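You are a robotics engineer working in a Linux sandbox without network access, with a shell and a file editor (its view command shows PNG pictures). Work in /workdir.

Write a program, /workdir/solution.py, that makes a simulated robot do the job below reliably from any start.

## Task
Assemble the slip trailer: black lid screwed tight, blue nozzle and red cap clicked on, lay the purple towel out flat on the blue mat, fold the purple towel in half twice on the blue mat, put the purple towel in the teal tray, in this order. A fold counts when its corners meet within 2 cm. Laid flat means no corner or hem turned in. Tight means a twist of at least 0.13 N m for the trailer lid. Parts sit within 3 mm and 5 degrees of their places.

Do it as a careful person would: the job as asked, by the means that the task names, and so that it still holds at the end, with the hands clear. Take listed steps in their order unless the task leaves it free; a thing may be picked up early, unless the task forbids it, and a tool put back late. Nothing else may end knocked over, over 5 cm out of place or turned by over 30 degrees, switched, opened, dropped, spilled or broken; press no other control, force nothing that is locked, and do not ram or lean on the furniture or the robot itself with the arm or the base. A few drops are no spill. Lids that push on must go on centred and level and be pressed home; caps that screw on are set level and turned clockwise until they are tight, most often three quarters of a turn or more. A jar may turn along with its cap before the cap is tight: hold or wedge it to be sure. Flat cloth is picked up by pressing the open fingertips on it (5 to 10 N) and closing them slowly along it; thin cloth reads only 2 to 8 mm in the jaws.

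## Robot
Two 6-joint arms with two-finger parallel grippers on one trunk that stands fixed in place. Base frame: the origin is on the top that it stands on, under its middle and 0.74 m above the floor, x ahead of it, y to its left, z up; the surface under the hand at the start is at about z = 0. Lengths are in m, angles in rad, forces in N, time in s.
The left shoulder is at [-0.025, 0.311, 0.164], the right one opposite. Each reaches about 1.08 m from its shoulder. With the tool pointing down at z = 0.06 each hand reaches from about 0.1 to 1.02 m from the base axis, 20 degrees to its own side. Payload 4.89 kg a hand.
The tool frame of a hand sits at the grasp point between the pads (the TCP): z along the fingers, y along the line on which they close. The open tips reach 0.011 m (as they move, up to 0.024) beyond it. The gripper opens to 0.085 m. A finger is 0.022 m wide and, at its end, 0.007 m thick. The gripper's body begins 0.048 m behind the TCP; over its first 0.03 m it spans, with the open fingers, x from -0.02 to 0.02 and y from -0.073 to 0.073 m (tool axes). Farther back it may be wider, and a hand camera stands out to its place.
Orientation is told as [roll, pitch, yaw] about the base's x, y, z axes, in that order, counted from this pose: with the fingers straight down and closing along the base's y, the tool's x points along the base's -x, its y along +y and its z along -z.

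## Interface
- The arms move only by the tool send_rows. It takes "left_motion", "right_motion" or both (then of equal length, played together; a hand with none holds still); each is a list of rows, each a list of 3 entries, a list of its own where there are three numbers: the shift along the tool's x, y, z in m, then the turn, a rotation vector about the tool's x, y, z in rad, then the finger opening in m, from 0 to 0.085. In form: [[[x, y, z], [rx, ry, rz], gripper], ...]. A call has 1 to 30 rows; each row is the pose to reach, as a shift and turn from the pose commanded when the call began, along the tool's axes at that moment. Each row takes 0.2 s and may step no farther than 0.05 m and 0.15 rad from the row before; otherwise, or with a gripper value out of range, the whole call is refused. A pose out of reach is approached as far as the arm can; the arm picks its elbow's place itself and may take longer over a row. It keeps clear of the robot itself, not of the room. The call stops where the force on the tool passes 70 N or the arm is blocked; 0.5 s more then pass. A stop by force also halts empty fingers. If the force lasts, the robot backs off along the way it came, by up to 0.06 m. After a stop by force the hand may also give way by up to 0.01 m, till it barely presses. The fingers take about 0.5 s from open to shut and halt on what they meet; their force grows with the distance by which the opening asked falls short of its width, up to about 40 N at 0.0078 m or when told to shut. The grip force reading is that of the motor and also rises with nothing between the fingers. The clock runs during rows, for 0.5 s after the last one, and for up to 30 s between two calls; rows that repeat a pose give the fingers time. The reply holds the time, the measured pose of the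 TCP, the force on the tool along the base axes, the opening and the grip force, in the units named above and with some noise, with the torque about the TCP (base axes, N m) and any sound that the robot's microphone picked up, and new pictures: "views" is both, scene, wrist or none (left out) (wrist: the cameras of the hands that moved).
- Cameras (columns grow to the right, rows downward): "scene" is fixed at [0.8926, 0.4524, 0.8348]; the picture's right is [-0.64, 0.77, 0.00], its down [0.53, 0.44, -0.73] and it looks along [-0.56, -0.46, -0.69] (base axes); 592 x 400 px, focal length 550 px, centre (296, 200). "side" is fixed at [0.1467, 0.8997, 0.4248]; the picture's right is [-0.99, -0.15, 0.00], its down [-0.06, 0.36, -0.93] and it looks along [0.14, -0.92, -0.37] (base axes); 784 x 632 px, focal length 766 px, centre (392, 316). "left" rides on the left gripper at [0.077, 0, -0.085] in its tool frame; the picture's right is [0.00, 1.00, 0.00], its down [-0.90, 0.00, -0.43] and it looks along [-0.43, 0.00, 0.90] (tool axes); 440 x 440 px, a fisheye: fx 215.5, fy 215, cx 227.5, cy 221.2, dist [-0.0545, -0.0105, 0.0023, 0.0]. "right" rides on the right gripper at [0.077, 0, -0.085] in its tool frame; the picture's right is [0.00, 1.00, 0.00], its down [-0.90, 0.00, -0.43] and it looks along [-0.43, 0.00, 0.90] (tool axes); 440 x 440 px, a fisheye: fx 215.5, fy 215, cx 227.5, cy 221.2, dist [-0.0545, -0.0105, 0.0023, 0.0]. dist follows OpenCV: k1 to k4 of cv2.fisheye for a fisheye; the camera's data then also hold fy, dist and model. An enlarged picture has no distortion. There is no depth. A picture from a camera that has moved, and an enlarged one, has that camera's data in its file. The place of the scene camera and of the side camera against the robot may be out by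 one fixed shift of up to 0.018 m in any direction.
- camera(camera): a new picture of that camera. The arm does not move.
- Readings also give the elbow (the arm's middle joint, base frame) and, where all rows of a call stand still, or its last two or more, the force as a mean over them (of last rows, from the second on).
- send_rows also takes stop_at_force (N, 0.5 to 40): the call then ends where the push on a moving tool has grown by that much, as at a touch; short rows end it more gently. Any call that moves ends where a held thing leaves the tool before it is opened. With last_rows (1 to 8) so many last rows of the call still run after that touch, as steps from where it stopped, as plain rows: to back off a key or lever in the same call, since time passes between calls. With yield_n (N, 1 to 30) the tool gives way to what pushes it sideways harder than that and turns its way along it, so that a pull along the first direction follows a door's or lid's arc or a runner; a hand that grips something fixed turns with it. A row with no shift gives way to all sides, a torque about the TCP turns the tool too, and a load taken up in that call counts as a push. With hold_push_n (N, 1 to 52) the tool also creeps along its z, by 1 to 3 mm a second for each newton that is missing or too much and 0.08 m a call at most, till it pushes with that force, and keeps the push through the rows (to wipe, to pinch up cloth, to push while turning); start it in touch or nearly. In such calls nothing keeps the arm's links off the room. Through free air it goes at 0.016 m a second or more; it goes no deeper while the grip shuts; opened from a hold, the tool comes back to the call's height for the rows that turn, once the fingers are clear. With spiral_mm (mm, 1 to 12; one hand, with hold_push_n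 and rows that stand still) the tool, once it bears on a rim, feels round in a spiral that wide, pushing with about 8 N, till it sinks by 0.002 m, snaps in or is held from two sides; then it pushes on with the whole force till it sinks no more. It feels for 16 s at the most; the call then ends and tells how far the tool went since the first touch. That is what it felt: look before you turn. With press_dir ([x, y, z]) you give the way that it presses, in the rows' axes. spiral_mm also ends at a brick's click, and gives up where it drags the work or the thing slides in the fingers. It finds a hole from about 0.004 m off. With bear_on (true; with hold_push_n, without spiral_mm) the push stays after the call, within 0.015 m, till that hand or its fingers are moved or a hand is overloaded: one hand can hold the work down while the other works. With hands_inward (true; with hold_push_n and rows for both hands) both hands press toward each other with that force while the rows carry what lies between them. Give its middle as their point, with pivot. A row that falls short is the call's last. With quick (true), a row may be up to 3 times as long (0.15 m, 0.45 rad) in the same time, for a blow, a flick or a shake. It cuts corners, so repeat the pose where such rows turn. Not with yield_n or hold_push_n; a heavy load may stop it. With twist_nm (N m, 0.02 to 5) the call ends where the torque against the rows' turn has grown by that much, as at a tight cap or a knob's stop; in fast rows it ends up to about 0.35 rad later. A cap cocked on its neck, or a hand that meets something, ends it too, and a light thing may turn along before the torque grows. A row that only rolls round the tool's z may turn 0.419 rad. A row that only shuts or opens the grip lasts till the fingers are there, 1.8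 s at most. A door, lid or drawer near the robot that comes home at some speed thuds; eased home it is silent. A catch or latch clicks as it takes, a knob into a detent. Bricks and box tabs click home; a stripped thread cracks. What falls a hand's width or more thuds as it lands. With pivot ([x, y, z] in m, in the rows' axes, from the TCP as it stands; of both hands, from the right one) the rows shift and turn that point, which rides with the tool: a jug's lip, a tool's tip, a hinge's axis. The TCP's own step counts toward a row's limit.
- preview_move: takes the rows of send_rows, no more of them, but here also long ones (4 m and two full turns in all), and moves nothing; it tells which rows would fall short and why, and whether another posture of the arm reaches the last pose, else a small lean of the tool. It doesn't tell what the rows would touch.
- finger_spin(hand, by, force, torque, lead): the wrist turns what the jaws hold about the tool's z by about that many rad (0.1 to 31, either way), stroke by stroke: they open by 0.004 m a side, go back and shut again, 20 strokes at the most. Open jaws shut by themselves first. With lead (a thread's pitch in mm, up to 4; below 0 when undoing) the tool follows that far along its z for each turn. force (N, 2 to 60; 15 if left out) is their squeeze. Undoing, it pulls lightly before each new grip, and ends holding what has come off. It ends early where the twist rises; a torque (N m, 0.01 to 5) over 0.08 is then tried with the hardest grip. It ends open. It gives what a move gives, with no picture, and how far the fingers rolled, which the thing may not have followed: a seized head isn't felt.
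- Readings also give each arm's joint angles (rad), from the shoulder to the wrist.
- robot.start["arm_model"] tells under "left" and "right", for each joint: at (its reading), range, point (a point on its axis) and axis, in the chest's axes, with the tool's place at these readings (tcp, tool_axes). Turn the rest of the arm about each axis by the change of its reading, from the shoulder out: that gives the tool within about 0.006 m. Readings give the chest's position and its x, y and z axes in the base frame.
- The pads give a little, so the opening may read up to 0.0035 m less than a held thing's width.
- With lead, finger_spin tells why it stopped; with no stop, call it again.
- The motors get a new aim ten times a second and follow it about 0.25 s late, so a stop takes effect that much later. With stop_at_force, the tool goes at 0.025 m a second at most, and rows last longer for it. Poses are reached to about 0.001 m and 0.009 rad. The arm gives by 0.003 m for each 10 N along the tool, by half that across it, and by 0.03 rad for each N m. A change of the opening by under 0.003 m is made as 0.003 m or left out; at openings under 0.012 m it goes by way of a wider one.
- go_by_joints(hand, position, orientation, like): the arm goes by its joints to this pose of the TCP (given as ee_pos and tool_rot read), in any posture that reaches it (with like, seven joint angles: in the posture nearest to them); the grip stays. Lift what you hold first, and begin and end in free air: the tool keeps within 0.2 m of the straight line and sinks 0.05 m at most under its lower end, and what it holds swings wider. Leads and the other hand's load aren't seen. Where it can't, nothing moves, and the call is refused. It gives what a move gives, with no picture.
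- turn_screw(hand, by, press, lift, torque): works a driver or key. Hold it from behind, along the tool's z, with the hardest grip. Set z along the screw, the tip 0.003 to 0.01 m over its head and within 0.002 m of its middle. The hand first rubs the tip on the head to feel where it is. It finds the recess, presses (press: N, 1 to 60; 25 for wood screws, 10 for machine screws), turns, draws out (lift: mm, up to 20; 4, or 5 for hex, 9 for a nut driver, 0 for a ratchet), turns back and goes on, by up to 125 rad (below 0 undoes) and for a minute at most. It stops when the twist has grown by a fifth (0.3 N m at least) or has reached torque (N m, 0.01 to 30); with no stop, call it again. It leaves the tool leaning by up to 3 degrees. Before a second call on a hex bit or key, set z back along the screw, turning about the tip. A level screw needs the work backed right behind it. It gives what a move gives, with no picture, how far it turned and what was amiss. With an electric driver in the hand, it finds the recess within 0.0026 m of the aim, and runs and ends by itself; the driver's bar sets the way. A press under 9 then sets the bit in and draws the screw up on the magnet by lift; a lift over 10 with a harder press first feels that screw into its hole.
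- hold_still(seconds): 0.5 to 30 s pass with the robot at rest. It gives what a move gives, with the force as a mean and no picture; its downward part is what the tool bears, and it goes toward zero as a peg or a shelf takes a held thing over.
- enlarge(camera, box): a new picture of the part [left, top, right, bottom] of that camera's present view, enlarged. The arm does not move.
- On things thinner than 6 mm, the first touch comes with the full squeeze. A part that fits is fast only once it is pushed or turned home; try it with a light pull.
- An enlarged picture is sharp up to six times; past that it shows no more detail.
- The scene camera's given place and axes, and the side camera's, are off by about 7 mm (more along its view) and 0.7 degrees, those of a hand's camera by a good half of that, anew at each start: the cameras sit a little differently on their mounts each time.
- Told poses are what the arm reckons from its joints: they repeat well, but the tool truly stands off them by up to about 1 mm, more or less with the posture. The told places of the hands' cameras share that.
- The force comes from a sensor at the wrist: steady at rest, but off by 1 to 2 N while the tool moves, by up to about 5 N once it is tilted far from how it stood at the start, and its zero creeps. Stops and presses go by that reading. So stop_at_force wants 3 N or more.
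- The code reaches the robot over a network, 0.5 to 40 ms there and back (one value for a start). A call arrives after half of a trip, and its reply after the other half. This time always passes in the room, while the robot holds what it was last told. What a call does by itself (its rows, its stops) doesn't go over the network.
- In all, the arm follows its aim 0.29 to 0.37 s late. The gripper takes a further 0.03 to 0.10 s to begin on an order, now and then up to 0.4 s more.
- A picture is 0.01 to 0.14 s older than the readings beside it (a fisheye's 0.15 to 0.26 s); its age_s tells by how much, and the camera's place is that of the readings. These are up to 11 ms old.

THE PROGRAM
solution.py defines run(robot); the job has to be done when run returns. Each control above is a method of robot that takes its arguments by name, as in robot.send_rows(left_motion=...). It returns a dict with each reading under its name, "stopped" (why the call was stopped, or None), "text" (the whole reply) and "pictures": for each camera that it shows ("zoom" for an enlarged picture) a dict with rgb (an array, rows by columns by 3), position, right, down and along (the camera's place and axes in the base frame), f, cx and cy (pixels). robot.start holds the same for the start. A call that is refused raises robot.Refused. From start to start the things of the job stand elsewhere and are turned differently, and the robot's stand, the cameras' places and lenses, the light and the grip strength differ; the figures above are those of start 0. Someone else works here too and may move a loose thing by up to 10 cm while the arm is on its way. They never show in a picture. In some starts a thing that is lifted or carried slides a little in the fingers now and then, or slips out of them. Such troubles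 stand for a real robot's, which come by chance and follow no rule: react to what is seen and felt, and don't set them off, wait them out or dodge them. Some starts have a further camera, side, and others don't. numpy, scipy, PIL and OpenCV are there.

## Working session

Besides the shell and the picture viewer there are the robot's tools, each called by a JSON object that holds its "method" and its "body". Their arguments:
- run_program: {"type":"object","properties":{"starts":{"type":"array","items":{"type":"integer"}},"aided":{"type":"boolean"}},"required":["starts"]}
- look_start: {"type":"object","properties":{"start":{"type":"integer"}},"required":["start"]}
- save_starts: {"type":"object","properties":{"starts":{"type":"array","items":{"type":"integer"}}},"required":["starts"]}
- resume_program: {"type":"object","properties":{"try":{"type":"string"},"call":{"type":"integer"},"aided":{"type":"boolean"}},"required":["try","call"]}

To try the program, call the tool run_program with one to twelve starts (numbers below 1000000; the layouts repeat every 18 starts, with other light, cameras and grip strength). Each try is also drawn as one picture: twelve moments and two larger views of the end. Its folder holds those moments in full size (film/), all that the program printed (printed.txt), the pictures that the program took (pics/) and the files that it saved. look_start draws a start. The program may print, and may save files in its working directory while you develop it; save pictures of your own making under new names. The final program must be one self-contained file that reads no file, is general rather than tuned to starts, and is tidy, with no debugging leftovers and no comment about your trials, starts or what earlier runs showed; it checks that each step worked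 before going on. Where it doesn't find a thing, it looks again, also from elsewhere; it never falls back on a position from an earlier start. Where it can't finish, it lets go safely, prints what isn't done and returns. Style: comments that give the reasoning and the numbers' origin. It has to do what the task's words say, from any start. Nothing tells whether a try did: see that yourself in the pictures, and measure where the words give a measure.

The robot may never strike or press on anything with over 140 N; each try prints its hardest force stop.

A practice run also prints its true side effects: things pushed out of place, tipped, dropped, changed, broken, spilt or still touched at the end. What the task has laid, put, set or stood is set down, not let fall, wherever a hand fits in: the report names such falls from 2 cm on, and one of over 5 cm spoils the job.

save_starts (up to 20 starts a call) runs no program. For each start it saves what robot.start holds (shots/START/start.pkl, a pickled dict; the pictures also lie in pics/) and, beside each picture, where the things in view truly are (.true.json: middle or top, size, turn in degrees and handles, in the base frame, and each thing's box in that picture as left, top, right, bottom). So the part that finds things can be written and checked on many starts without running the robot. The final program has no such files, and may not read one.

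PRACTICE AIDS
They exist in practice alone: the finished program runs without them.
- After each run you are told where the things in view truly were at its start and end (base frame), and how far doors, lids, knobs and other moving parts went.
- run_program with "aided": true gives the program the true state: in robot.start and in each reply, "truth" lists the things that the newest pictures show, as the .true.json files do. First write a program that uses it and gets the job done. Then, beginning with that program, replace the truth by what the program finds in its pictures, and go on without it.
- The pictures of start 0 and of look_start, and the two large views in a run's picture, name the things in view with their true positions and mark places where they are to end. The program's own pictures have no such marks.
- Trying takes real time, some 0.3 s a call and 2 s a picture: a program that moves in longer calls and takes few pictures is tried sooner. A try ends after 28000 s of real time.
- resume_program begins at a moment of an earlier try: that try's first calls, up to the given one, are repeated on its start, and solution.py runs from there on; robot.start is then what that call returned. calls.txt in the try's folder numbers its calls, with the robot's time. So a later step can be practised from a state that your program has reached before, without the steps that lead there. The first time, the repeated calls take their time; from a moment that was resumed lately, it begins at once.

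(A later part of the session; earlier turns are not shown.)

```bash
cd /workdir && cat fin/i_towel.py && cat exp/f4.py && cat b.sh
```

```text
# ---------------------------------------------------------------------------------------------
# Laying the towel out, folding it, and putting it in the tray
# ---------------------------------------------------------------------------------------------

class Towel(Cloth):
    @property
    def origin(self):
        """The mat's middle, or as near it as leaves the left hand room in front of its base."""
        return vec(max(self.table.mat.x, 0.4), min(self.table.mat.y, 0.145), 0)

    # -- laying it out --

    def trail(self, tip, pointing):
        """Hang the towel from the left hand by this tip and draw it out over the mat. Return the
        tip that then trails behind, and where it points."""
        arms, origin = self.arms, self.origin
        self.pinch({LEFT: ridge_at(tip - 0.02 * pointing, heading(pointing))}, top=0.03)
        self.carry({LEFT: Pose(origin + vec(-0.06, 0.03, 0.52), arms.pose(LEFT).R)})
        self.carry({LEFT: Pose(origin + vec(0, -0.15, 0.52), down(math.pi / 2))})
        self.to_height([LEFT], 0.47)
        start = arms.pose(LEFT)
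        self.sweep({LEFT: lambda s: Pose(start.p + vec(0, 0.39 * s, -0.36 * s**1.2), start.R)}, 4)
        arms.travel(RIGHT, Pose(origin + vec(0, -0.16, 0.25), down(-math.pi / 2)), 0.04)
        return self.outline(self.eyes.wide(RIGHT)).farthest_from(arms.pose(LEFT).p)

    def take_diagonal(self):
        """Get two opposite corners into the hands.

        Whatever point the towel hangs by, its lowest point is a corner. If that lies a whole
        diagonal away, the hand has a corner too; if not, it starts anew with the one found."""
        heap = self.look(LEFT, self.table.mat.centre, 0.4)
        offsets = heap.points - heap.centre  # far left is where the left hand gets at it best
        tip, pointing = heap.tip(norm(offsets) + 0.3 * offsets @ toward(0.5))
        for _ in range(3):
            say('TIP', tip, pointing)
            tip, pointing = self.trail(tip, pointing)
            span = norm(tip - tips_of(self.arms.pose(LEFT)))
            say('TRAIL', tip, pointing, span)
            if span > DIAGONAL - 0.09:
                return self.pinch({RIGHT: ridge_at(tip - 0.022 * pointing, heading(pointing))})
            self.to_height([LEFT], 0.04, 0.03 * Y)
            self.release([LEFT])
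            self.park(RIGHT)
        raise Trouble("no corner of the towel was found")

    def take_long_side(self):
        """Laid down by its diagonal, the towel shows its two other corners as peaks. The right
        hand changes over to the one that shares a long side with the left hand's corner."""
        arms, origin = self.arms, self.origin
        self.carry({LEFT: Pose(origin + vec(0.17, 0.22, 0.3), down(math.pi / 2)),
                    RIGHT: Pose(origin + vec(0.17, -0.215, 0.3), down(-math.pi / 2))})
        self.to_height(HANDS, 0.235)
        self.to_height(HANDS, 0.035, -0.24 * X, seconds=3)
        held = flat(arms.pose(LEFT).p) + 0.02 * Y
        self.release([RIGHT])
        arms.travel(RIGHT, Pose(origin + vec(0.05, -0.08, 0.25), down(-0.5)))
        outline = self.outline(self.eyes.wide(RIGHT), LAYER)
        expected = held + TOWEL_LENGTH / DIAGONAL * vec(TOWEL_WIDTH, -TOWEL_LENGTH, 0)
        near = norm(outline.points - expected) < 0.08
        if not near.any():
            raise Trouble("the towel shows no third corner")
        peak, _ = outline.tip(np.where(near, outline.points @ toward(-0.2), -1))
        hem = unit(peak - held)
        say('PEAK', peak, expected, norm(peak - held))
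        self.pinch({RIGHT: Pinch(peak - 0.014 * hem - 0.006 * left_of(hem), left_of(hem), heading(hem), layers=1)})

    def lay_out(self):
        self.park(RIGHT)
        self.take_diagonal()
        self.take_long_side()
        middle = vec(self.table.mat.x - 0.125, self.origin[1] + 0.01, 0.34)
        self.carry({LEFT: Pose(middle + 0.176 * Y + 0.012 * X, down(math.pi / 4)),
                    RIGHT: Pose(middle - 0.176 * Y, down(-math.pi / 2))})
        self.to_height(HANDS, 0.29)
        self.lay(HANDS, 0.3 * X, 0.022, brush=0.45)
        self.release(HANDS)
        self.park(RIGHT)
        return self.look(LEFT, vec(self.table.mat.x + 0.06, self.origin[1], 0), 0.38)

    # -- folding --

    def fold_first(self, outline):
        """Lift the towel by both ends of its short middle line, so that it folds itself as it
        hangs, and lay it down again toward the right."""
        near, far = (outline.corners[k:k + 2].mean(axis=0) for k in (0, 2))
        along, mat = unit(far - near), self.table.mat
        self.pinch({LEFT: ridge_at(near + 0.014 * along, heading(along)),
                    RIGHT: ridge_at(far - 0.014 * along, heading(along))})
        self.to_height(HANDS, 0.235)
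        # Where both arms reach it at ease, and where it is on the mat after either fold.
        place = vec(mat.x - 0.033, np.clip(mat.y - 0.06, -0.03, 0.11), 0)
        half = (norm(far - near) / 2 - 0.014) * X
        self.carry({RIGHT: Pose(place + vec(0, 0.16, 0.225) + half, down()),
                    LEFT: Pose(place + vec(0, 0.16, 0.225) - half, down())})
        self.lay(HANDS, -0.26 * Y, 0.011, roll=V.get('kroll', 0.8))
        self.release(HANDS)
        self.park(RIGHT)
        return self.look(LEFT, place + 0.03 * Y, 0.33, layers=2)

    def fold_second(self, outline):
        """Take both layers at the near end with both hands and turn them over onto the far end."""
        arms, (crease, corner, far, _) = self.arms, outline.corners
        ahead, hem = unit(far - corner), unit(crease - corner)
        across = -left_of(ahead)
        self.pinch({hand: Pinch(corner + inset * hem - 0.006 * ahead, -ahead, heading(side * across), 0.056, 0.12, 2)
                    for hand, inset, side in ((LEFT, 0.022, 1), (RIGHT, 0.172, -1))}, top=0.026)

        def turning(start, s):
            foot = flat(tips_of(start))
            span = TOWEL_WIDTH - 2 * (foot - corner) @ ahead + V.get('over', 0) / 1000
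            place = (foot + ahead * span * (1 - math.cos(math.pi * s)) / 2
                     + UP * (0.006 + 0.032 * s + 0.42 * span * math.sin(math.pi * s)))
            return with_tips_at(place, leaning(ahead, (0.12 + 0.7) * s) @ start.R)

        say('FLIP', [(tips_of(arms.pose(hand)) - corner) @ ahead for hand in HANDS], ahead)
        self.sweep({hand: functools.partial(turning, arms.pose(hand)) for hand in HANDS}, 6)
        arms.send({hand: [(raised(arms.pose(hand), 0.006), 0.045)] * 2 for hand in HANDS})
        arms.shift(HANDS, 0.07 * ahead + 0.03 * UP, seconds=2)
        arms.shift(HANDS, 0.1 * UP)
        self.park(RIGHT)
        return self.look(LEFT, far + 0.06 * across - 0.04 * ahead, 0.26, layers=4)

    # -- into the tray --

    def find_tray(self, view):
        if not self.table.note_tray(view):
            if not any(map(self.table.note_tray, self.table.search_views())):
                raise Trouble("the tray is nowhere to be seen")

    def put_in_tray(self, outline):
        """Hung by the short side where its four hems lie, the layers cannot slide on each other."""
        arms, table = self.arms, self.table
        _, near, far, crease = outline.corners
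        outward, length = left_of(unit(far - near)), norm(far - crease)
        self.park(LEFT)
        spot = far - 0.057 * unit(far - near)
        self.pinch({RIGHT: Pinch(spot + 0.007 * outward, outward, heading(far - near), V.get('g', 0.06), V.get('roll', 0.4), 4)}, top=0.03)
        start = arms.pose(RIGHT)
        length -= (spot - tips_of(start)) @ outward
        self.sweep({RIGHT: lambda s: Pose(start.p - outward * (length - 0.03) * s
                                          + UP * (length + 0.02) * math.sin(s * math.pi / 2), start.R)}, 3)
        say('LIFTED', arms.gap(RIGHT), arms.reply['right_finger_force'])
        high = length + table.trailer_top + 0.06
        self.to_height([RIGHT], high + TIPS)

        def over_tray(height):
            axis = toward(table.tray.yaw)
            place = table.tray.corner(-1, 0) + 0.021 * axis - 0.012 * left_of(axis)
            return with_tips_at(place + height * UP, turn((table.tray.yaw - heading(outward)) * UP) @ start.R)

        self.sweep({RIGHT: round_the_base(RIGHT, arms.pose(RIGHT), over_tray(high))}, 6)
        say('TRAY', table.tray, table.note_tray(self.eyes.wide(RIGHT)), table.tray)
        self.carry({RIGHT: over_tray(high)})
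        self.carry({RIGHT: over_tray(length + 0.04)})
        axis = toward(table.tray.yaw)
        self.lay([RIGHT], (length + 0.008) * axis, 0.04, seconds=4.4, brush=0.4)
        # The finger that lies on the towel stays where it is.
        pose = arms.pose(RIGHT)
        opening = leaning(axis, V['roll']) @ axis
        arms.send({RIGHT: [(Pose(pose.p + opening * (gap - 0.02) / 2, pose.R), gap) for gap in (0.035, 0.05, 0.065, 0.08, 0.08)]})
        arms.shift([RIGHT], 0.12 * UP + 0.03 * axis)
        return self.look(RIGHT, table.tray.centre + 0.06 * axis, 0.3, layers=4)


V={}
def drag(W,point,way):
    a=W.arms; R=down(0)
    a.travel(LEFT,with_tips_at(flat(point)+0.04*UP,R),0.012,0.1); a.settle(LEFT,with_tips_at(flat(point)+0.04*UP,R),0.001)
    a.touch(LEFT,0.035,step=0.002); say('DRAGF',a.load(LEFT),tips_of(a.pose(LEFT)))
    a.shift([LEFT],flat(way),seconds=1.6); a.shift([LEFT],0.04*UP,seconds=1)
def corner_views(W,c):
    a,e=W.arms,W.eyes
    for off in (vec(-.01,-.01,.2),vec(.09,.07,.18)):
        a.travel(LEFT,Pose(flat(c)+off-down()@CAMERA_PLACE,down()),OPEN,0.1); e.close(LEFT,flat(c)+vec(-.015,-.015,.015),0.05)
def run(robot):
    r=Spy(robot); a=Arms(r); e=Eyes(a); T=Table(a,e); W=Towel(T); V.update(claim())
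    try:
        survey(T); say('SURVEY',T.mat,T.tray,{s.name:p.centre for s,p in T.parts.items()},e.mount); T.trailer_top=0.124
        r.tag='flat'; o=W.lay_out(); show(o); C,t=rel(r,'flat'); d=lambda i,j:round(1e3*norm(C[i]-C[j]))
        print('FLAT',r.n,d(0,1),d(3,2),d(1,2),d(0,3),'diag',d(0,2),d(1,3),t['lies_open'],t['top_z'])
        r.tag='f1'; o=W.fold_first(o); show(o); C,t=rel(r,'f1'); print('F1',r.n,1e3*(C[2]-C[3]),1e3*(C[1]-C[0]))
        for c in o.corners[1:3]: e.close(LEFT,c,0.05,wait=False)
        r.tag='f2'; o=W.fold_second(o); show(o); stack(r,'F2'); corner_views(W,o.corners[2])
        C,t=rel(r,'x'); way=C[3]-C[0]; way[1]=0
        if way[0]>0.002:
            r.tag='dr'; drag(W,C[0]+vec(-.025,-.02,0),way); corner_views(W,o.corners[2]); o=W.look(LEFT,o.centre+0.025*X+0.03*Y,0.26,4); show(o); stack(r,'DRAG')
        r.tag='tray'; o=W.put_in_tray(o); show(o); stack(r,'TRAY',T.tray.yaw-math.pi/2)
        e.close(RIGHT,o.centre,0.15,wait=False); e.close(RIGHT,o.corners[3],0.05,wait=False)
    except Exception: print(traceback.format_exc()[-400:])
#!/bin/bash
# b.sh EXPFILE ['JSON variants']: library + dev harness + experiment -> solution.py
cd /workdir; cat fin/[a-y]_*.py fin/dev.py $1 > solution.py; cat fin/[a-y]_*.py fin/dev.py > lib.py; rm -rf exp/claimed; mkdir exp/claimed; echo "${2:-[0]}" > exp/queue.json; python3 -m py_compile solution.py; date
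```

```bash
cd /workdir && sed -n 40,150p exp/common.py && cat exp/e26.py && cat fin/dev.py
```

```text
        except OSError: continue
        print('VARIANT',v); return v
    print('VARIANT last',Q[-1]); return Q[-1]
def cq(b,cam='scene'):
    b.pic(cam); t=truth(b.tr,'purple towel'); return np.array(t['own_corners'])
def rel(C,k=None,tag=''):
    k=int(np.argmin(C[:,2])) if k is None else k
    D=C[:,None]-C[None]
    print(tag,'ref',k,C[k],'others',[(i,*np.round(1e3*(C[i]-C[k])).astype(int).tolist()) for i in range(4) if i!=k],'xy %.1f 3d %.1f'%(1e3*np.linalg.norm(D[...,:2],axis=2).max(),1e3*np.linalg.norm(D,axis=2).max()))
TIP=tip(0.008)
def tipp(b,h): return b.p(h)+b.R(h)[:,2]*TIP
def smooth(x): x=min(1,max(0,x)); return x*x*(3-2*x)
def lay2(b,hs,d,run,z1,roll0,roll1=0.0,T=5.6,brush=0.3,keep=0.6):
    """fingertips go down to z1 while dragging run along d; rolled roll0 (wrist leading) while the free end lands"""
    ax=np.cross(UP,d); P={h:(tipp(b,h),b.R(h)) for h in hs}; S=lambda s:min(1,s/0.9)
    def at(p,R0,a): R=rv(ax*a)@R0; return p-R[:,2]*TIP,R
    if roll0: sweep(b,{h:(lambda s,p0=p0,R0=R0:at(p0,R0,roll0*s)) for h,(p0,R0) in P.items()},max(1.2,roll0/0.4))
    sweep(b,{h:(lambda s,p0=p0,R0=R0:at(p0+d*run*s-UP*(p0[2]-z1)*(brush*S(s)+(1-brush)*S(s)**2.2),R0,roll0+(roll1-roll0)*smooth((s-0.9*keep)/(1-0.9*keep)))) for h,(p0,R0) in P.items()},T)
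def flatten(b,M,C,W=0.18):
    pinch(b,{'left':(C[2]+V(-0.02,0.002,0),0.0)},push=10)
    ease(b,{'left':(V(0.33,M[1]+0.03,0.52),None)})
    ease(b,{'left':(M+V(0.0,-0.16,0.52),down(np.pi/2))})
    ease(b,{'left':(M+V(0.0,-0.16,0.47),None)})
    p0=b.p('left')
    sweep(b,{'left':lambda s:(p0+V(0,0.39*s,-0.36*s**1.2),down(np.pi/2))},4)
    b.move('right',V(M[0],M[1]-0.17,0.25),down(-np.pi/2),0.04); C=cq(b,'right')
    d=unit(flat(C[0]-b.p('left')))
    pinch(b,{'right':(C[0]-0.022*d,ang(d))},push=10)
    ease(b,{'left':(M+V(0.17,0.22,0.3),down(np.pi/2)),'right':(M+V(0.17,-0.215,0.3),down(-np.pi/2))})
    ease(b,{h:(flat(b.p(h))+V(0,0,0.235),None) for h in BOTH})
    ease(b,{h:(flat(b.p(h))+V(-0.24,0,0.035),None) for h in BOTH},T=3)
    release(b,['right'])
    b.move('right',M+V(0.05,-0.08,0.25),down(-0.5)); C=cq(b,'right'); k=3
    e1=unit(flat(C[k]-C[2])); e2=perp(e1)*np.sign(perp(e1)@(C[k]-C[0]))
    hem(b,{'right':(C[k]-0.014*e1,e2,ang(e1))})
    ease(b,{'left':(M+V(-0.06,W,0.34),down(np.pi/4)),'right':(M+V(-0.06,-W,0.34),down(-np.pi/2))})
    ease(b,{h:(flat(b.p(h))+V(0,0,0.27),None) for h in BOTH})
    ease(b,{h:(flat(b.p(h))+V(0.25,0,0.03),None) for h in BOTH},T=3.6)
    release(b,BOTH)
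def look(b,M):
    b.move('right',V(0.45,-0.3,0.3),down()); b.move('left',M+V(0.10,0,0.27),down(),0.085)
    return cq(b,'left')
def flip2(b,h,goal,e,roll=1.2,rise=0.40,s0=0.0,start=None):
    """goal: fingertip place; the arc runs from start (on the mat) and is joined at s0"""
    p0=flat(tipp(b,h)) if start is None else start; R0=b.R(h); ax=np.cross(UP,e); L=np.linalg.norm(goal-p0)
    r0=math.asin(-R0[:,2]@e); R0=rv(-ax*r0)@R0
    def f(s):
        R=rv(ax*(r0+(roll-r0)*max(0,(s-s0)/(1-s0))))@R0
        return p0+(goal-p0)*(1-math.cos(np.pi*s))/2+V(0,0,0.006+0.032*s+rise*L*math.sin(np.pi*s))-R[:,2]*TIP,R
    if s0: ease(b,{h:f(s0)})
    sweep(b,{h:lambda s:f(s0+(1-s0)*s)},6*(1-s0)+s0*2)
    p=b.p(h)
    b.move(h,p+0.006*UP,None,0.03,hold=1)
    b.move(h,p+0.07*e+0.03*UP,step=0.01)
    b.move(h,b.p(h)+V(0,0,0.1))
def edge_pinch2(b,spots,n,g=0.056,inset=-0.006,roll=0.12,push=10):
    """spots: hand -> (point on hem, yaw); n outward"""
    Rs={h:rv(np.cross(UP,n)*roll)@down(y) for h,(c,y) in spots.items()}
    P=lambda h,z:flat(spots[h][0])-n*(inset+g/2)+UP*z-Rs[h][:,2]*tip(g)
    b.path({h:[(P(h,0.12),Rs[h],g),(P(h,0.026),None,None)] for h in spots})
    for h in spots: b.move(h,P(h,-0.01),Rs[h],stop_at_force=3,step=0.01)
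    b.rel({h:[(-n*(g-max(x,0.008))/2,x) for x in (g,g,*np.arange(g-0.007,0.0119,-0.007),0,0)] for h in spots},hold_push_n=push)
    print('edge',[b.last[h+'_finger_gap'] for h in spots],end='; ')
def flip3(b,goals,e,roll=1.2,rise=0.40,zland=0.038,back=0.3,out=0.07,g=0.03,tug=0,up=0.03):
    ax=np.cross(UP,e); F={}; G={}
    for h,goal in goals.items():
        p0=flat(tipp(b,h)); R0=b.R(h); r0=math.asin(-R0[:,2]@e); R0=rv(-ax*r0)@R0; L=np.linalg.norm(goal-p0)
        def f(s,p0=p0,R0=R0,r0=r0,L=L,goal=goal):
            R=rv(ax*(r0+(roll-r0)*s))@R0
            return p0+(goal-p0)*(1-math.cos(np.pi*s))/2+V(0,0,0.006+(zland-0.006)*s+rise*L*math.sin(np.pi*s))-R[:,2]*TIP,R
        def w(s,R0=R0,goal=goal):
            R=rv(ax*(roll-back*s))@R0
            return goal+out*s*e+UP*(zland+0.006+up*s)-R[:,2]*TIP,R
        F[h]=f; G[h]=w
    sweep(b,F,6)
    if tug: b.path({h:[(F[h](1)[0]+e*tug*k,None,None) for k in (0.5,1,1,0.5,0,0)] for h in goals})
    rel(cq(b,'left'),3,'held')
    b.path({h:[(*G[h](0),g)] for h in goals},hold=1)
    sweep(b,G,2)
    b.path({h:[(b.p(h)+0.1*UP,None,None)] for h in goals})
def fold1(b,M,C,xfar,yc,kroll):
    near,far=flat(C[0]+C[1])/2,flat(C[2]+C[3])/2; e=unit(far-near); W=np.linalg.norm(far-near)/2-0.014
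    b.path({'left':[(near+V(0.014,0,0.25),down(ang(e)),0.04)],'right':[(far+V(0,-0.25,0.25),down(ang(e)),0.04)]})
    b.move('right',far+V(-0.014,0,0.25))
    mid(b,{'right':(far-0.014*e,ang(e)),"left":(near+0.014*e,ang(e))})
    ease(b,{h:(flat(b.p(h))+0.235*UP,None) for h in BOTH})
    c=V(xfar-0.133,yc+0.16,0.225)
    ease(b,{'right':(c+V(W,0,0),down()),'left':(c-V(W,0,0),down())})
    lay2(b,BOTH,V(0,-1,0),0.26,0.011,kroll)
    release(b,BOTH)

def carry(b,C,e,T,u,inset=0.04,side=0.07,g=0.06,roll=0.0,push=10,run=0.11,zland=0.028):
    h='right'; n=-perp(e); c=flat(C.mean(0))-inset*e+side*n
    b.move('left',V(0.4,0.5,0.35)); b.move(h,c+0.25*UP,down(ang(-n)))
    mid(b,{h:(c,ang(-n))},g=g,ztouch=0.062,push=push)
    ease(b,{h:(b.p(h)+V(0,0,0.28)-0.03*e,None)}); rel(cq(b,'right'),3,'hang')
    d=-perp(u); c=T+(0.1-side)*u-0.09*d
    ease(b,{h:(c+0.3*UP,down(ang(u)))})
    ease(b,{h:(c+0.16*UP,None)})
    ease(b,{h:(c+(0.14-inset+0.02)*UP,None)})
    lay2(b,[h],d,run,zland,roll,T=3.6,brush=0.4)
    rel(cq(b,'right'),3,'landed')
    b.path({h:[(b.p(h)+d*(x-0.015)/2,None,x) for x in (*np.arange(0.025,g+0.006,0.01),g+0.005)]}); b.move(h,b.p(h)+V(0,0,0.15))
    b.move(h,T+V(0.06,0,0.16),down(),0.085); C=cq(b,h); rel(C,3,'TRAY'); print('drag dir',d)
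def zs(b,P,w,cam='scene'):
    c=b.r.start['pictures'].get(cam) if cam in b.r.start.get('pictures',{}) else None
    if c is None: c=b.pic(cam); b.r.start.setdefault('pictures',{})[cam]=c
    u=project(c,P); H,W=c['rgb'].shape[:2]; u=np.clip(u,w,[W-w,H-w]); return b.zoom(cam,[u[0]-w,u[1]-w,u[0]+w,u[1]+w])
def run(robot):
    b=Bot(robot); v=claim(); M=np.array(truth(robot.start,'blue mat')['top'])
    O=M+V(0.03,-0.03,0) if M[1]>0.15 and M[0]<0.4 else M
    flatten(b,O,np.array(truth(robot.start,'purple towel')['own_corners']))
    C=look(b,M); d=lambda i,j:round(1e3*np.linalg.norm(C[i]-C[j])); print('FLAT',d(0,1),d(3,2),d(1,2),d(0,3),'diag',d(0,2),d(1,3))
    yc=np.clip(M[1]-0.06,-0.03,0.11)
    fold1(b,M,C,M[0]+0.10,yc,v['kroll']); iA,iB,iC,iD=3,2,1,0
    C=look(b,M-V(0.06,0.05,0)); print('F1 B-A',1e3*(C[iB]-C[iA]),'C-D',1e3*(C[iC]-C[iD]),C[iA])
    B,A=flat(C[iA]),flat(C[iD]); e=unit(B-A); n=-perp(e); dd={'left':0.022,'right':0.172}
    b.move('left',A+dd['left']*n+V(0.02,0,0.2),down(ang(n))); b.move('right',A+dd['right']*n+V(0.02,-0.05,0.2),down(ang(-n)))
    edge_pinch2(b,{'left':(A+dd['left']*n,ang(n)),'right':(A+dd['right']*n,ang(-n))},-e)
    flip3(b,{h:B+dd[h]*n-((tipp(b,h)-A)@e)*e+v.get('over',0)*1e-3*e for h in BOTH},e,**v['flip'])
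    C=look(b,M-V(0.04,0.05,0.08)); rel(C,iA,'F2')
    t=[x for x in robot.start['truth'] if x['name']=='teal tray' and 'top' in x][0]; y=math.radians(t['yaw']+90)
    carry(b,C,e,flat(t['top']),V(math.cos(y),math.sin(y),0),**v['carry'])
# ---- development harness (not part of the final program) ----
import pickle, os, json, re, time, traceback
np.set_printoptions(precision=4, suppress=True, linewidth=200)
_LOG=None
def say(*a):
    global _LOG
    _LOG=_LOG or open('log.txt','w'); print(*a,file=_LOG,flush=True)
class Spy:
    def __init__(s,r): s.r=r; s.start=r.start; s.Refused=r.Refused; s.n=0; s.truth={t['name']:t for t in r.start.get('truth',[])}; s.tag=''; s.last=r.start; s.keep=True
    def __getattr__(s,name):
        def f(**kw):
            s.n+=1
            try: o=getattr(s.r,name)(**kw)
            except s.Refused as e: say(s.n,name,'REFUSED',e); raise
            for t in o.get('truth',[]) or []: s.truth[t['name']]=t
            opts={k:(v if not k.endswith('_motion') else len(v)) for k,v in kw.items()}
            if name in('camera','enlarge'):
                pic=next(iter(o['pictures'].values())); say(s.n,name,opts,s.tag)
                if s.keep: os.makedirs('d',exist_ok=True); pickle.dump(dict(pic=pic,cam=kw['camera'],tag=s.tag,truth=dict(s.truth),seen=[t['name'] for t in o.get('truth',[]) or []],last={k:v for k,v in s.last.items() if k not in('pictures','text','arm_model')}),open('d/%03d.pkl'%s.n,'wb'))
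            elif name=='preview_move': say(s.n,'preview',o['text'][:200].replace('\n',' '))
            else:
                s.last=o
                for h in [h for h in HANDS if h+'_motion' in kw] or ([kw['hand']] if 'hand' in kw else []):
                    say(s.n,h[0],'t',o['time'],o[h+'_ee_pos'],o[h+'_tool_rot'],'F',o[h+'_contact_force'],'T',o[h+'_torque'],'gap',o[h+'_finger_gap'],o[h+'_finger_force'],{k:v for k,v in opts.items() if not k.endswith('_motion')} or '')
                x=[l[:260] for l in o['text'].split('\n') if not re.match(r'(left_|right_|chest|time|left joints|right joints)',l)]
                if x: say('    >>',x)
            return o
        return f
def claim():
    Q=json.load(open('/workdir/exp/queue.json'))
    for k,v in enumerate(Q):
        try: os.mkdir('/workdir/exp/claimed/%d'%k)
        except OSError: continue
        print('VARIANT',v); return v
    print('VARIANT last',Q[-1]); return Q[-1]
def restore(T,run):
    l=[l for l in open('/workdir/runs/%s/log.txt'%run) if l.startswith('SURVEY')][0].replace('np.float64','')
    T.mat,T.tray=[Rectangle(*[float(x) for x in re.findall(r'=\(?(-?[\d.e-]+)',m)]) for m in re.findall(r'Rectangle\((.*?width=\(?[\d.]+)',l)]
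    for h in HANDS: T.eyes.mount[h]=np.array([float(x) for x in re.search(r"'%s': array\(\[([^\]]*)\]"%h,l).group(1).split(',')])
    T.trailer_top=0.124
def rel(r,tag):
    t=r.truth['purple towel']; C=np.array(t['own_corners'])
    say('TRUTH',tag,C.tolist(),t['lies_open'],t['top_z']); return C,t
def show(o): say('OUTLINE',o.corners.round(4).tolist(),o.sides,o.blunt,round(o.area,4))
def stack(r,tag,yaw=0.0):
    C,t=rel(r,tag); D=C[:,None]-C[None]; R=turn(-yaw*UP)
    print(tag,r.n,' '.join(n+str(np.round(1e3*R@(C[i]-C[3])).astype(int).tolist()).replace(' ','') for n,i in (('B',2),('C',1),('D',0))),'xy %.1f'%(1e3*norm(D[...,:2]).max()),'top',t['top_z'])
def side_view(W,point,radius=0.09,frm=Y,dist=0.16,hand=LEFT,lean=0.75):
    """hand camera low, looking at point from direction frm"""
    a=W.arms; R=leaning(frm,lean)@down(heading(-frm))
    R=leaning(frm,lean)@down(heading(-frm)); p=Pose(flat(point)+dist*frm+0.05*UP-R@CAMERA_PLACE,R)
    p=at_least(p,0.05); a.travel(hand,p,OPEN,0.15); return W.eyes.close(hand,point,radius)
```

```bash
cd /workdir && cat fin/a_geometry.py fin/b_arms.py
```

```text
import contextlib
import functools
import itertools
import math
import re
from collections import namedtuple

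import cv2
import numpy as np
from scipy.optimize import least_squares
from scipy.spatial.transform import Rotation


class Trouble(Exception):
    """A step cannot be finished; the text says why."""


class OutOfReach(Trouble):
    """No way was found to a pose, and nothing has moved."""


# ---------------------------------------------------------------------------------------------
# Geometry
# ---------------------------------------------------------------------------------------------

X, Y, UP = np.eye(3)
FINGERS_DOWN = np.diag([-1.0, 1.0, -1.0])  # the tool's axes at roll = pitch = yaw = 0
Pose = namedtuple("Pose", "p R")  # place of the TCP; the tool's axes as columns


def vec(*numbers):
    return np.array(numbers, float)


def norm(v):
    return np.linalg.norm(v, axis=-1)


def unit(v):
    return v / norm(v)[..., None]


def flat(v):
    return v * vec(1, 1, 0)


def left_of(v):
    return np.cross(UP, v)


def heading(v):
    return math.atan2(v[1], v[0])


def toward(angle):
    return vec(math.cos(angle), math.sin(angle), 0)


def turn(rotation_vector):
    return Rotation.from_rotvec(rotation_vector).as_matrix()


def turn_between(first, second):
    """The rotation vector, in the first frame's axes, that leads to the second frame."""
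    return Rotation.from_matrix(first.T @ second).as_rotvec()


def down(yaw=0.0):
    """Fingers straight down. The hand's camera then stands on the side opposite to `yaw`."""
    return turn(yaw * UP) @ FINGERS_DOWN


def leaning(direction, angle):
    """The rotation that leans the wrist toward `direction`, about the fingertips."""
    return turn(left_of(direction) * angle)


def smooth(s):
    s = min(1.0, max(0.0, s))
    return s * s * (3 - 2 * s)


class Rectangle(namedtuple("Rectangle", "x y yaw length width")):
    """A level rectangle whose length runs along `yaw`."""

    @property
    def centre(self):
        return vec(self.x, self.y, 0)

    def corner(self, along, across):
        axis = toward(self.yaw)
        return self.centre + (along * self.length * axis + across * self.width * left_of(axis)) / 2

    def outside(self, points):
        """Distance of the points from the outline, below zero inside."""
        axis = toward(self.yaw)
        offset = points - self.centre
        over = np.stack([abs(offset @ axis) - self.length / 2,
                         abs(offset @ left_of(axis)) - self.width / 2], -1)
        return norm(np.maximum(over, 0)) + np.minimum(over.max(-1), 0)

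    @classmethod
    def around(cls, points):
        (x, y), (a, b), degrees = cv2.minAreaRect(points[:, :2].astype(np.float32))
        yaw = math.radians(degrees) + (0 if a >= b else math.pi / 2)
        return cls(x, y, (yaw + math.pi / 2) % math.pi - math.pi / 2, max(a, b), min(a, b))


# ---------------------------------------------------------------------------------------------
# The arms
# ---------------------------------------------------------------------------------------------

LEFT, RIGHT = HANDS = ("left", "right")
OPEN = 0.085
ROW_TIME, ROW_SHIFT, ROW_TURN, CALL_ROWS = 0.2, 0.049, 0.148, 30  # just inside send_rows' limits
TRAVEL_HEIGHT = 0.2  # of the TCP: the fingertips clear the assembled trailer by 0.04 m

# Link lengths, read off robot.start["arm_model"]. The left arm is the right one's mirror image.
SHOULDER = vec(0.06, -0.42, 0.164)
UPPER_ARM, FOREARM, WRIST_SIDE, WRIST_LINK, HAND_LENGTH = 0.425, 0.392, 0.134, 0.1, 0.2423
MIRROR = {RIGHT: vec(1, 1, 1), LEFT: vec(1, -1, 1)}
ROLL_RANGE = 3.0  # the last joint ends at 3.05 rad either way


def fingertip(gap):
    """How far the tips reach beyond the TCP: the fingers swing on links 0.0575 m long."""
    return math.sqrt(0.0575**2 - (gap / 2 - 0.0055) ** 2) - 0.033


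def arm_joints(hand, pose):
    """The six joint angles for a pose, elbow up, or None if it is out of reach."""
    x, z = pose.R[:, 0] * MIRROR[hand], pose.R[:, 2] * MIRROR[hand]
    wrist = pose.p * MIRROR[hand] - HAND_LENGTH * z - SHOULDER
    radius = norm(flat(wrist))
    if radius <= WRIST_SIDE:
        return None
    base = heading(wrist) - math.asin(WRIST_SIDE / radius)
    ahead, side = toward(base), left_of(toward(base))
    link = unit(np.cross(z, side))
    end = wrist - WRIST_LINK * link
    out, up = end @ ahead, end[2]
    bend = (out**2 + up**2 - UPPER_ARM**2 - FOREARM**2) / (2 * UPPER_ARM * FOREARM)
    if abs(bend) > 1:
        return None
    elbow = math.acos(bend)
    lift = math.atan2(out, up) - math.atan2(FOREARM * math.sin(elbow), UPPER_ARM + FOREARM * bend)
    return vec(base, lift, elbow, math.atan2(link[2], link @ ahead), math.acos(z @ side),
               math.atan2(-x @ np.cross(z, link), -x @ link))


def arm_shape(hand, joints):
    """The tool's pose for these joint angles, and the middles of the three wrist joints."""
    base, lift, elbow, pitch, swing, roll = joints
    ahead, side = toward(base), left_of(toward(base))
    end = SHOULDER + sum(length * (math.sin(angle) * ahead + math.cos(angle) * UP)
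                         for length, angle in ((UPPER_ARM, lift), (FOREARM, lift + elbow)))
    link = math.cos(pitch) * ahead + math.sin(pitch) * UP
    z = math.sin(swing) * np.cross(side, link) + math.cos(swing) * side
    x = -math.cos(roll) * link - math.sin(roll) * np.cross(z, link)
    wrists = end + np.cumsum([0 * side, WRIST_SIDE * side, WRIST_LINK * link], axis=0)
    x, z, wrists = x * MIRROR[hand], z * MIRROR[hand], wrists * MIRROR[hand]
    return Pose(wrists[2] + HAND_LENGTH * z, np.column_stack([x, np.cross(z, x), z])), wrists


def between(first, second):
    """The straight way from one pose to another, as a function of s from 0 to 1."""
    spin = turn_between(first.R, second.R)
    return lambda s: Pose(first.p + s * (second.p - first.p), first.R @ turn(s * spin))


def round_the_base(hand, first, second):
    """A way that keeps its distance from the arm's base and the wrist joints within range."""
    joints = [arm_joints(hand, pose) for pose in (first, second)]
    if joints[0] is None or joints[1] is None:
        return between(first, second)
    base = flat(SHOULDER * MIRROR[hand])
    polar = [vec(heading(p - base), norm(flat(p - base)), p[2]) for p in (first.p, second.p)]

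    def way(s):
        angle, radius, height = polar[0] + s * (polar[1] - polar[0])
        pose, _ = arm_shape(hand, joints[0] + s * (joints[1] - joints[0]))
        return Pose(base + radius * toward(angle) + height * UP, pose.R)

    return way


def raised(pose, by):
    return Pose(pose.p + by * UP, pose.R)


def backed(pose, by):
    return Pose(pose.p - by * pose.R[:, 2], pose.R)


def at_least(pose, height):
    return raised(pose, max(0.0, height - pose.p[2]))


class Arms:
    """Moves in the base frame, turned into rows; holds the newest readings."""

    def __init__(self, robot):
        self.robot = robot
        self.reply = robot.start
        self.snaps = 0  # how many the microphone has picked up
        self.opening = {hand: 0.0 if self.reply[hand + "_finger_force"] > 10
                        else min(OPEN, self.gap(hand)) for hand in HANDS}

    def pose(self, hand):
        axes = Rotation.from_euler("xyz", self.reply[hand + "_tool_rot"]).as_matrix()
        return Pose(vec(*self.reply[hand + "_ee_pos"]), axes @ FINGERS_DOWN)

    def gap(self, hand):
        return self.reply[hand + "_finger_gap"]

    def load(self, hand):
        """The force with which the hand presses down."""
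        return self.reply[hand + "_contact_force"][2]

    def note(self, reply):
        self.reply = reply
        self.snaps += bool(re.search("heard:.*(snap|click)", reply["text"]))
        return reply["stopped"]

    def wait(self, seconds=0.5):
        self.note(self.robot.hold_still(seconds=seconds))

    def rows(self, hand, track):
        now = self.pose(hand)
        turns = np.array([turn_between(now.R, pose.R) for pose, _ in track])
        for before, spin in zip(turns, turns[1:]):
            if norm(spin - before) > math.pi:  # past half a turn: keep going the same way round
                spin *= 1 - 2 * math.pi / norm(spin)
        # The wrist sticks up to 0.009 rad off its aim. Correcting that only shifts the tool.
        turns *= norm(turns).max() > 0.013
        return [[(now.R.T @ (pose.p - now.p)).tolist(), spin.tolist(), float(gap)]
                for (pose, gap), spin in zip(track, turns)]

    def send(self, tracks, **options):
        """One call. `tracks` holds a (pose, opening) for each row of each hand."""
        motions = {hand + "_motion": self.rows(hand, track) for hand, track in tracks.items()}
        self.opening.update({hand: track[-1][1] for hand, track in tracks.items()})
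        return self.note(self.robot.send_rows(**motions, **options))

    def roll(self, hand, angle, step=0.4, **options):
        """Turn about the tool's own axis: clockwise, seen from above, with the fingers down."""
        count = math.ceil(abs(angle) / step)
        rows = [[[0, 0, 0], [0, 0, angle * (k + 1) / count], float(self.opening[hand])]
                for k in range(count)]
        return self.note(self.robot.send_rows(**{hand + "_motion": rows}, **options))

    def follow(self, ways, gap=None, seconds=0.0, eased=True):
        """Play the hands' ways together through free air, in as few rows as the limits allow."""
        count = max(1, round(seconds / ROW_TIME))
        while True:
            times = np.linspace(0, 1, count + 1)
            times = (1 - np.cos(math.pi * times)) / 2 if eased else times
            poses = {hand: [way(s) for s in times] for hand, way in ways.items()}
            worst = max(max(norm(b.p - a.p) / ROW_SHIFT, norm(turn_between(a.R, b.R)) / ROW_TURN)
                        for track in poses.values() for a, b in zip(track, track[1:]))
            if worst <= 0.97:
                break
            count = max(count + 1, math.ceil(count * worst))
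        for rows in np.array_split(np.arange(1, count + 1), math.ceil(count / CALL_ROWS)):
            tracks = {hand: [(poses[hand][k], self.opening[hand] if gap is None else gap)
                             for k in rows] for hand in ways}
            stopped = self.send(tracks)
            # A pose out of reach stops nothing, so the place reached is checked as well.
            short = max(norm(self.pose(hand).p - tracks[hand][-1][0].p) for hand in ways)
            if stopped or short > 0.02:
                raise Trouble(f"a move ended early ({stopped or 'out of reach'})")

    def move(self, goals, gap=None, seconds=0.0):
        self.follow({hand: between(self.pose(hand), goal) for hand, goal in goals.items()},
                    gap, seconds)

    def shift(self, hands, offset, gap=None, seconds=0.0):
        self.move({hand: Pose(self.pose(hand).p + offset, self.pose(hand).R) for hand in hands},
                  gap, seconds)

    def settle(self, hand, goal, tolerance=0.0005):
        """Long moves end a millimetre or two off; short ones take that out."""
        for _ in range(3):
            if norm(self.pose(hand).p - goal.p) < tolerance:
                return
            self.move({hand: goal}, seconds=0.4)

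    def travel(self, hand, goal, gap=None, height=TRAVEL_HEIGHT):
        """Straight up to `height`, round to above the goal, and straight down to it."""
        start = self.pose(hand)
        if start.p[2] < height - 0.005:
            self.move({hand: at_least(start, height)})
        self.follow({hand: round_the_base(hand, self.pose(hand), at_least(goal, height))}, gap)
        if goal.p[2] < height:
            self.move({hand: goal})

    def grip(self, hands, *gaps):
        """Take the fingers through these openings, a row each, where the hands stand."""
        self.send({hand: [(self.pose(hand), gap) for gap in gaps] for hand in hands})

    def touch(self, hand, depth, force=3.0, step=0.004):
        """Sink by `depth` at the most; tell whether the hand met something on the way."""
        start = self.pose(hand)
        count = min(CALL_ROWS, math.ceil(depth / step))
        track = [(raised(start, -depth * (k + 1) / count), self.opening[hand])
                 for k in range(count)]
        return bool(self.send({hand: track}, stop_at_force=force))

    def reaches(self, hand, goal, height=TRAVEL_HEIGHT, deeper=0.0):
        """Whether the robot finds travel()'s way, and a bit deeper, clear of its own body."""
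        way = round_the_base(hand, at_least(self.pose(hand), height), at_least(goal, height))
        poses = [*map(way, np.linspace(0, 1, 9)), raised(goal, -deeper)]
        track = [(pose, self.opening[hand]) for pose in poses]
        try:
            reply = self.robot.preview_move(**{hand + "_motion": self.rows(hand, track)})
        except self.robot.Refused:
            return False
        return "fall short" not in reply["text"]
```

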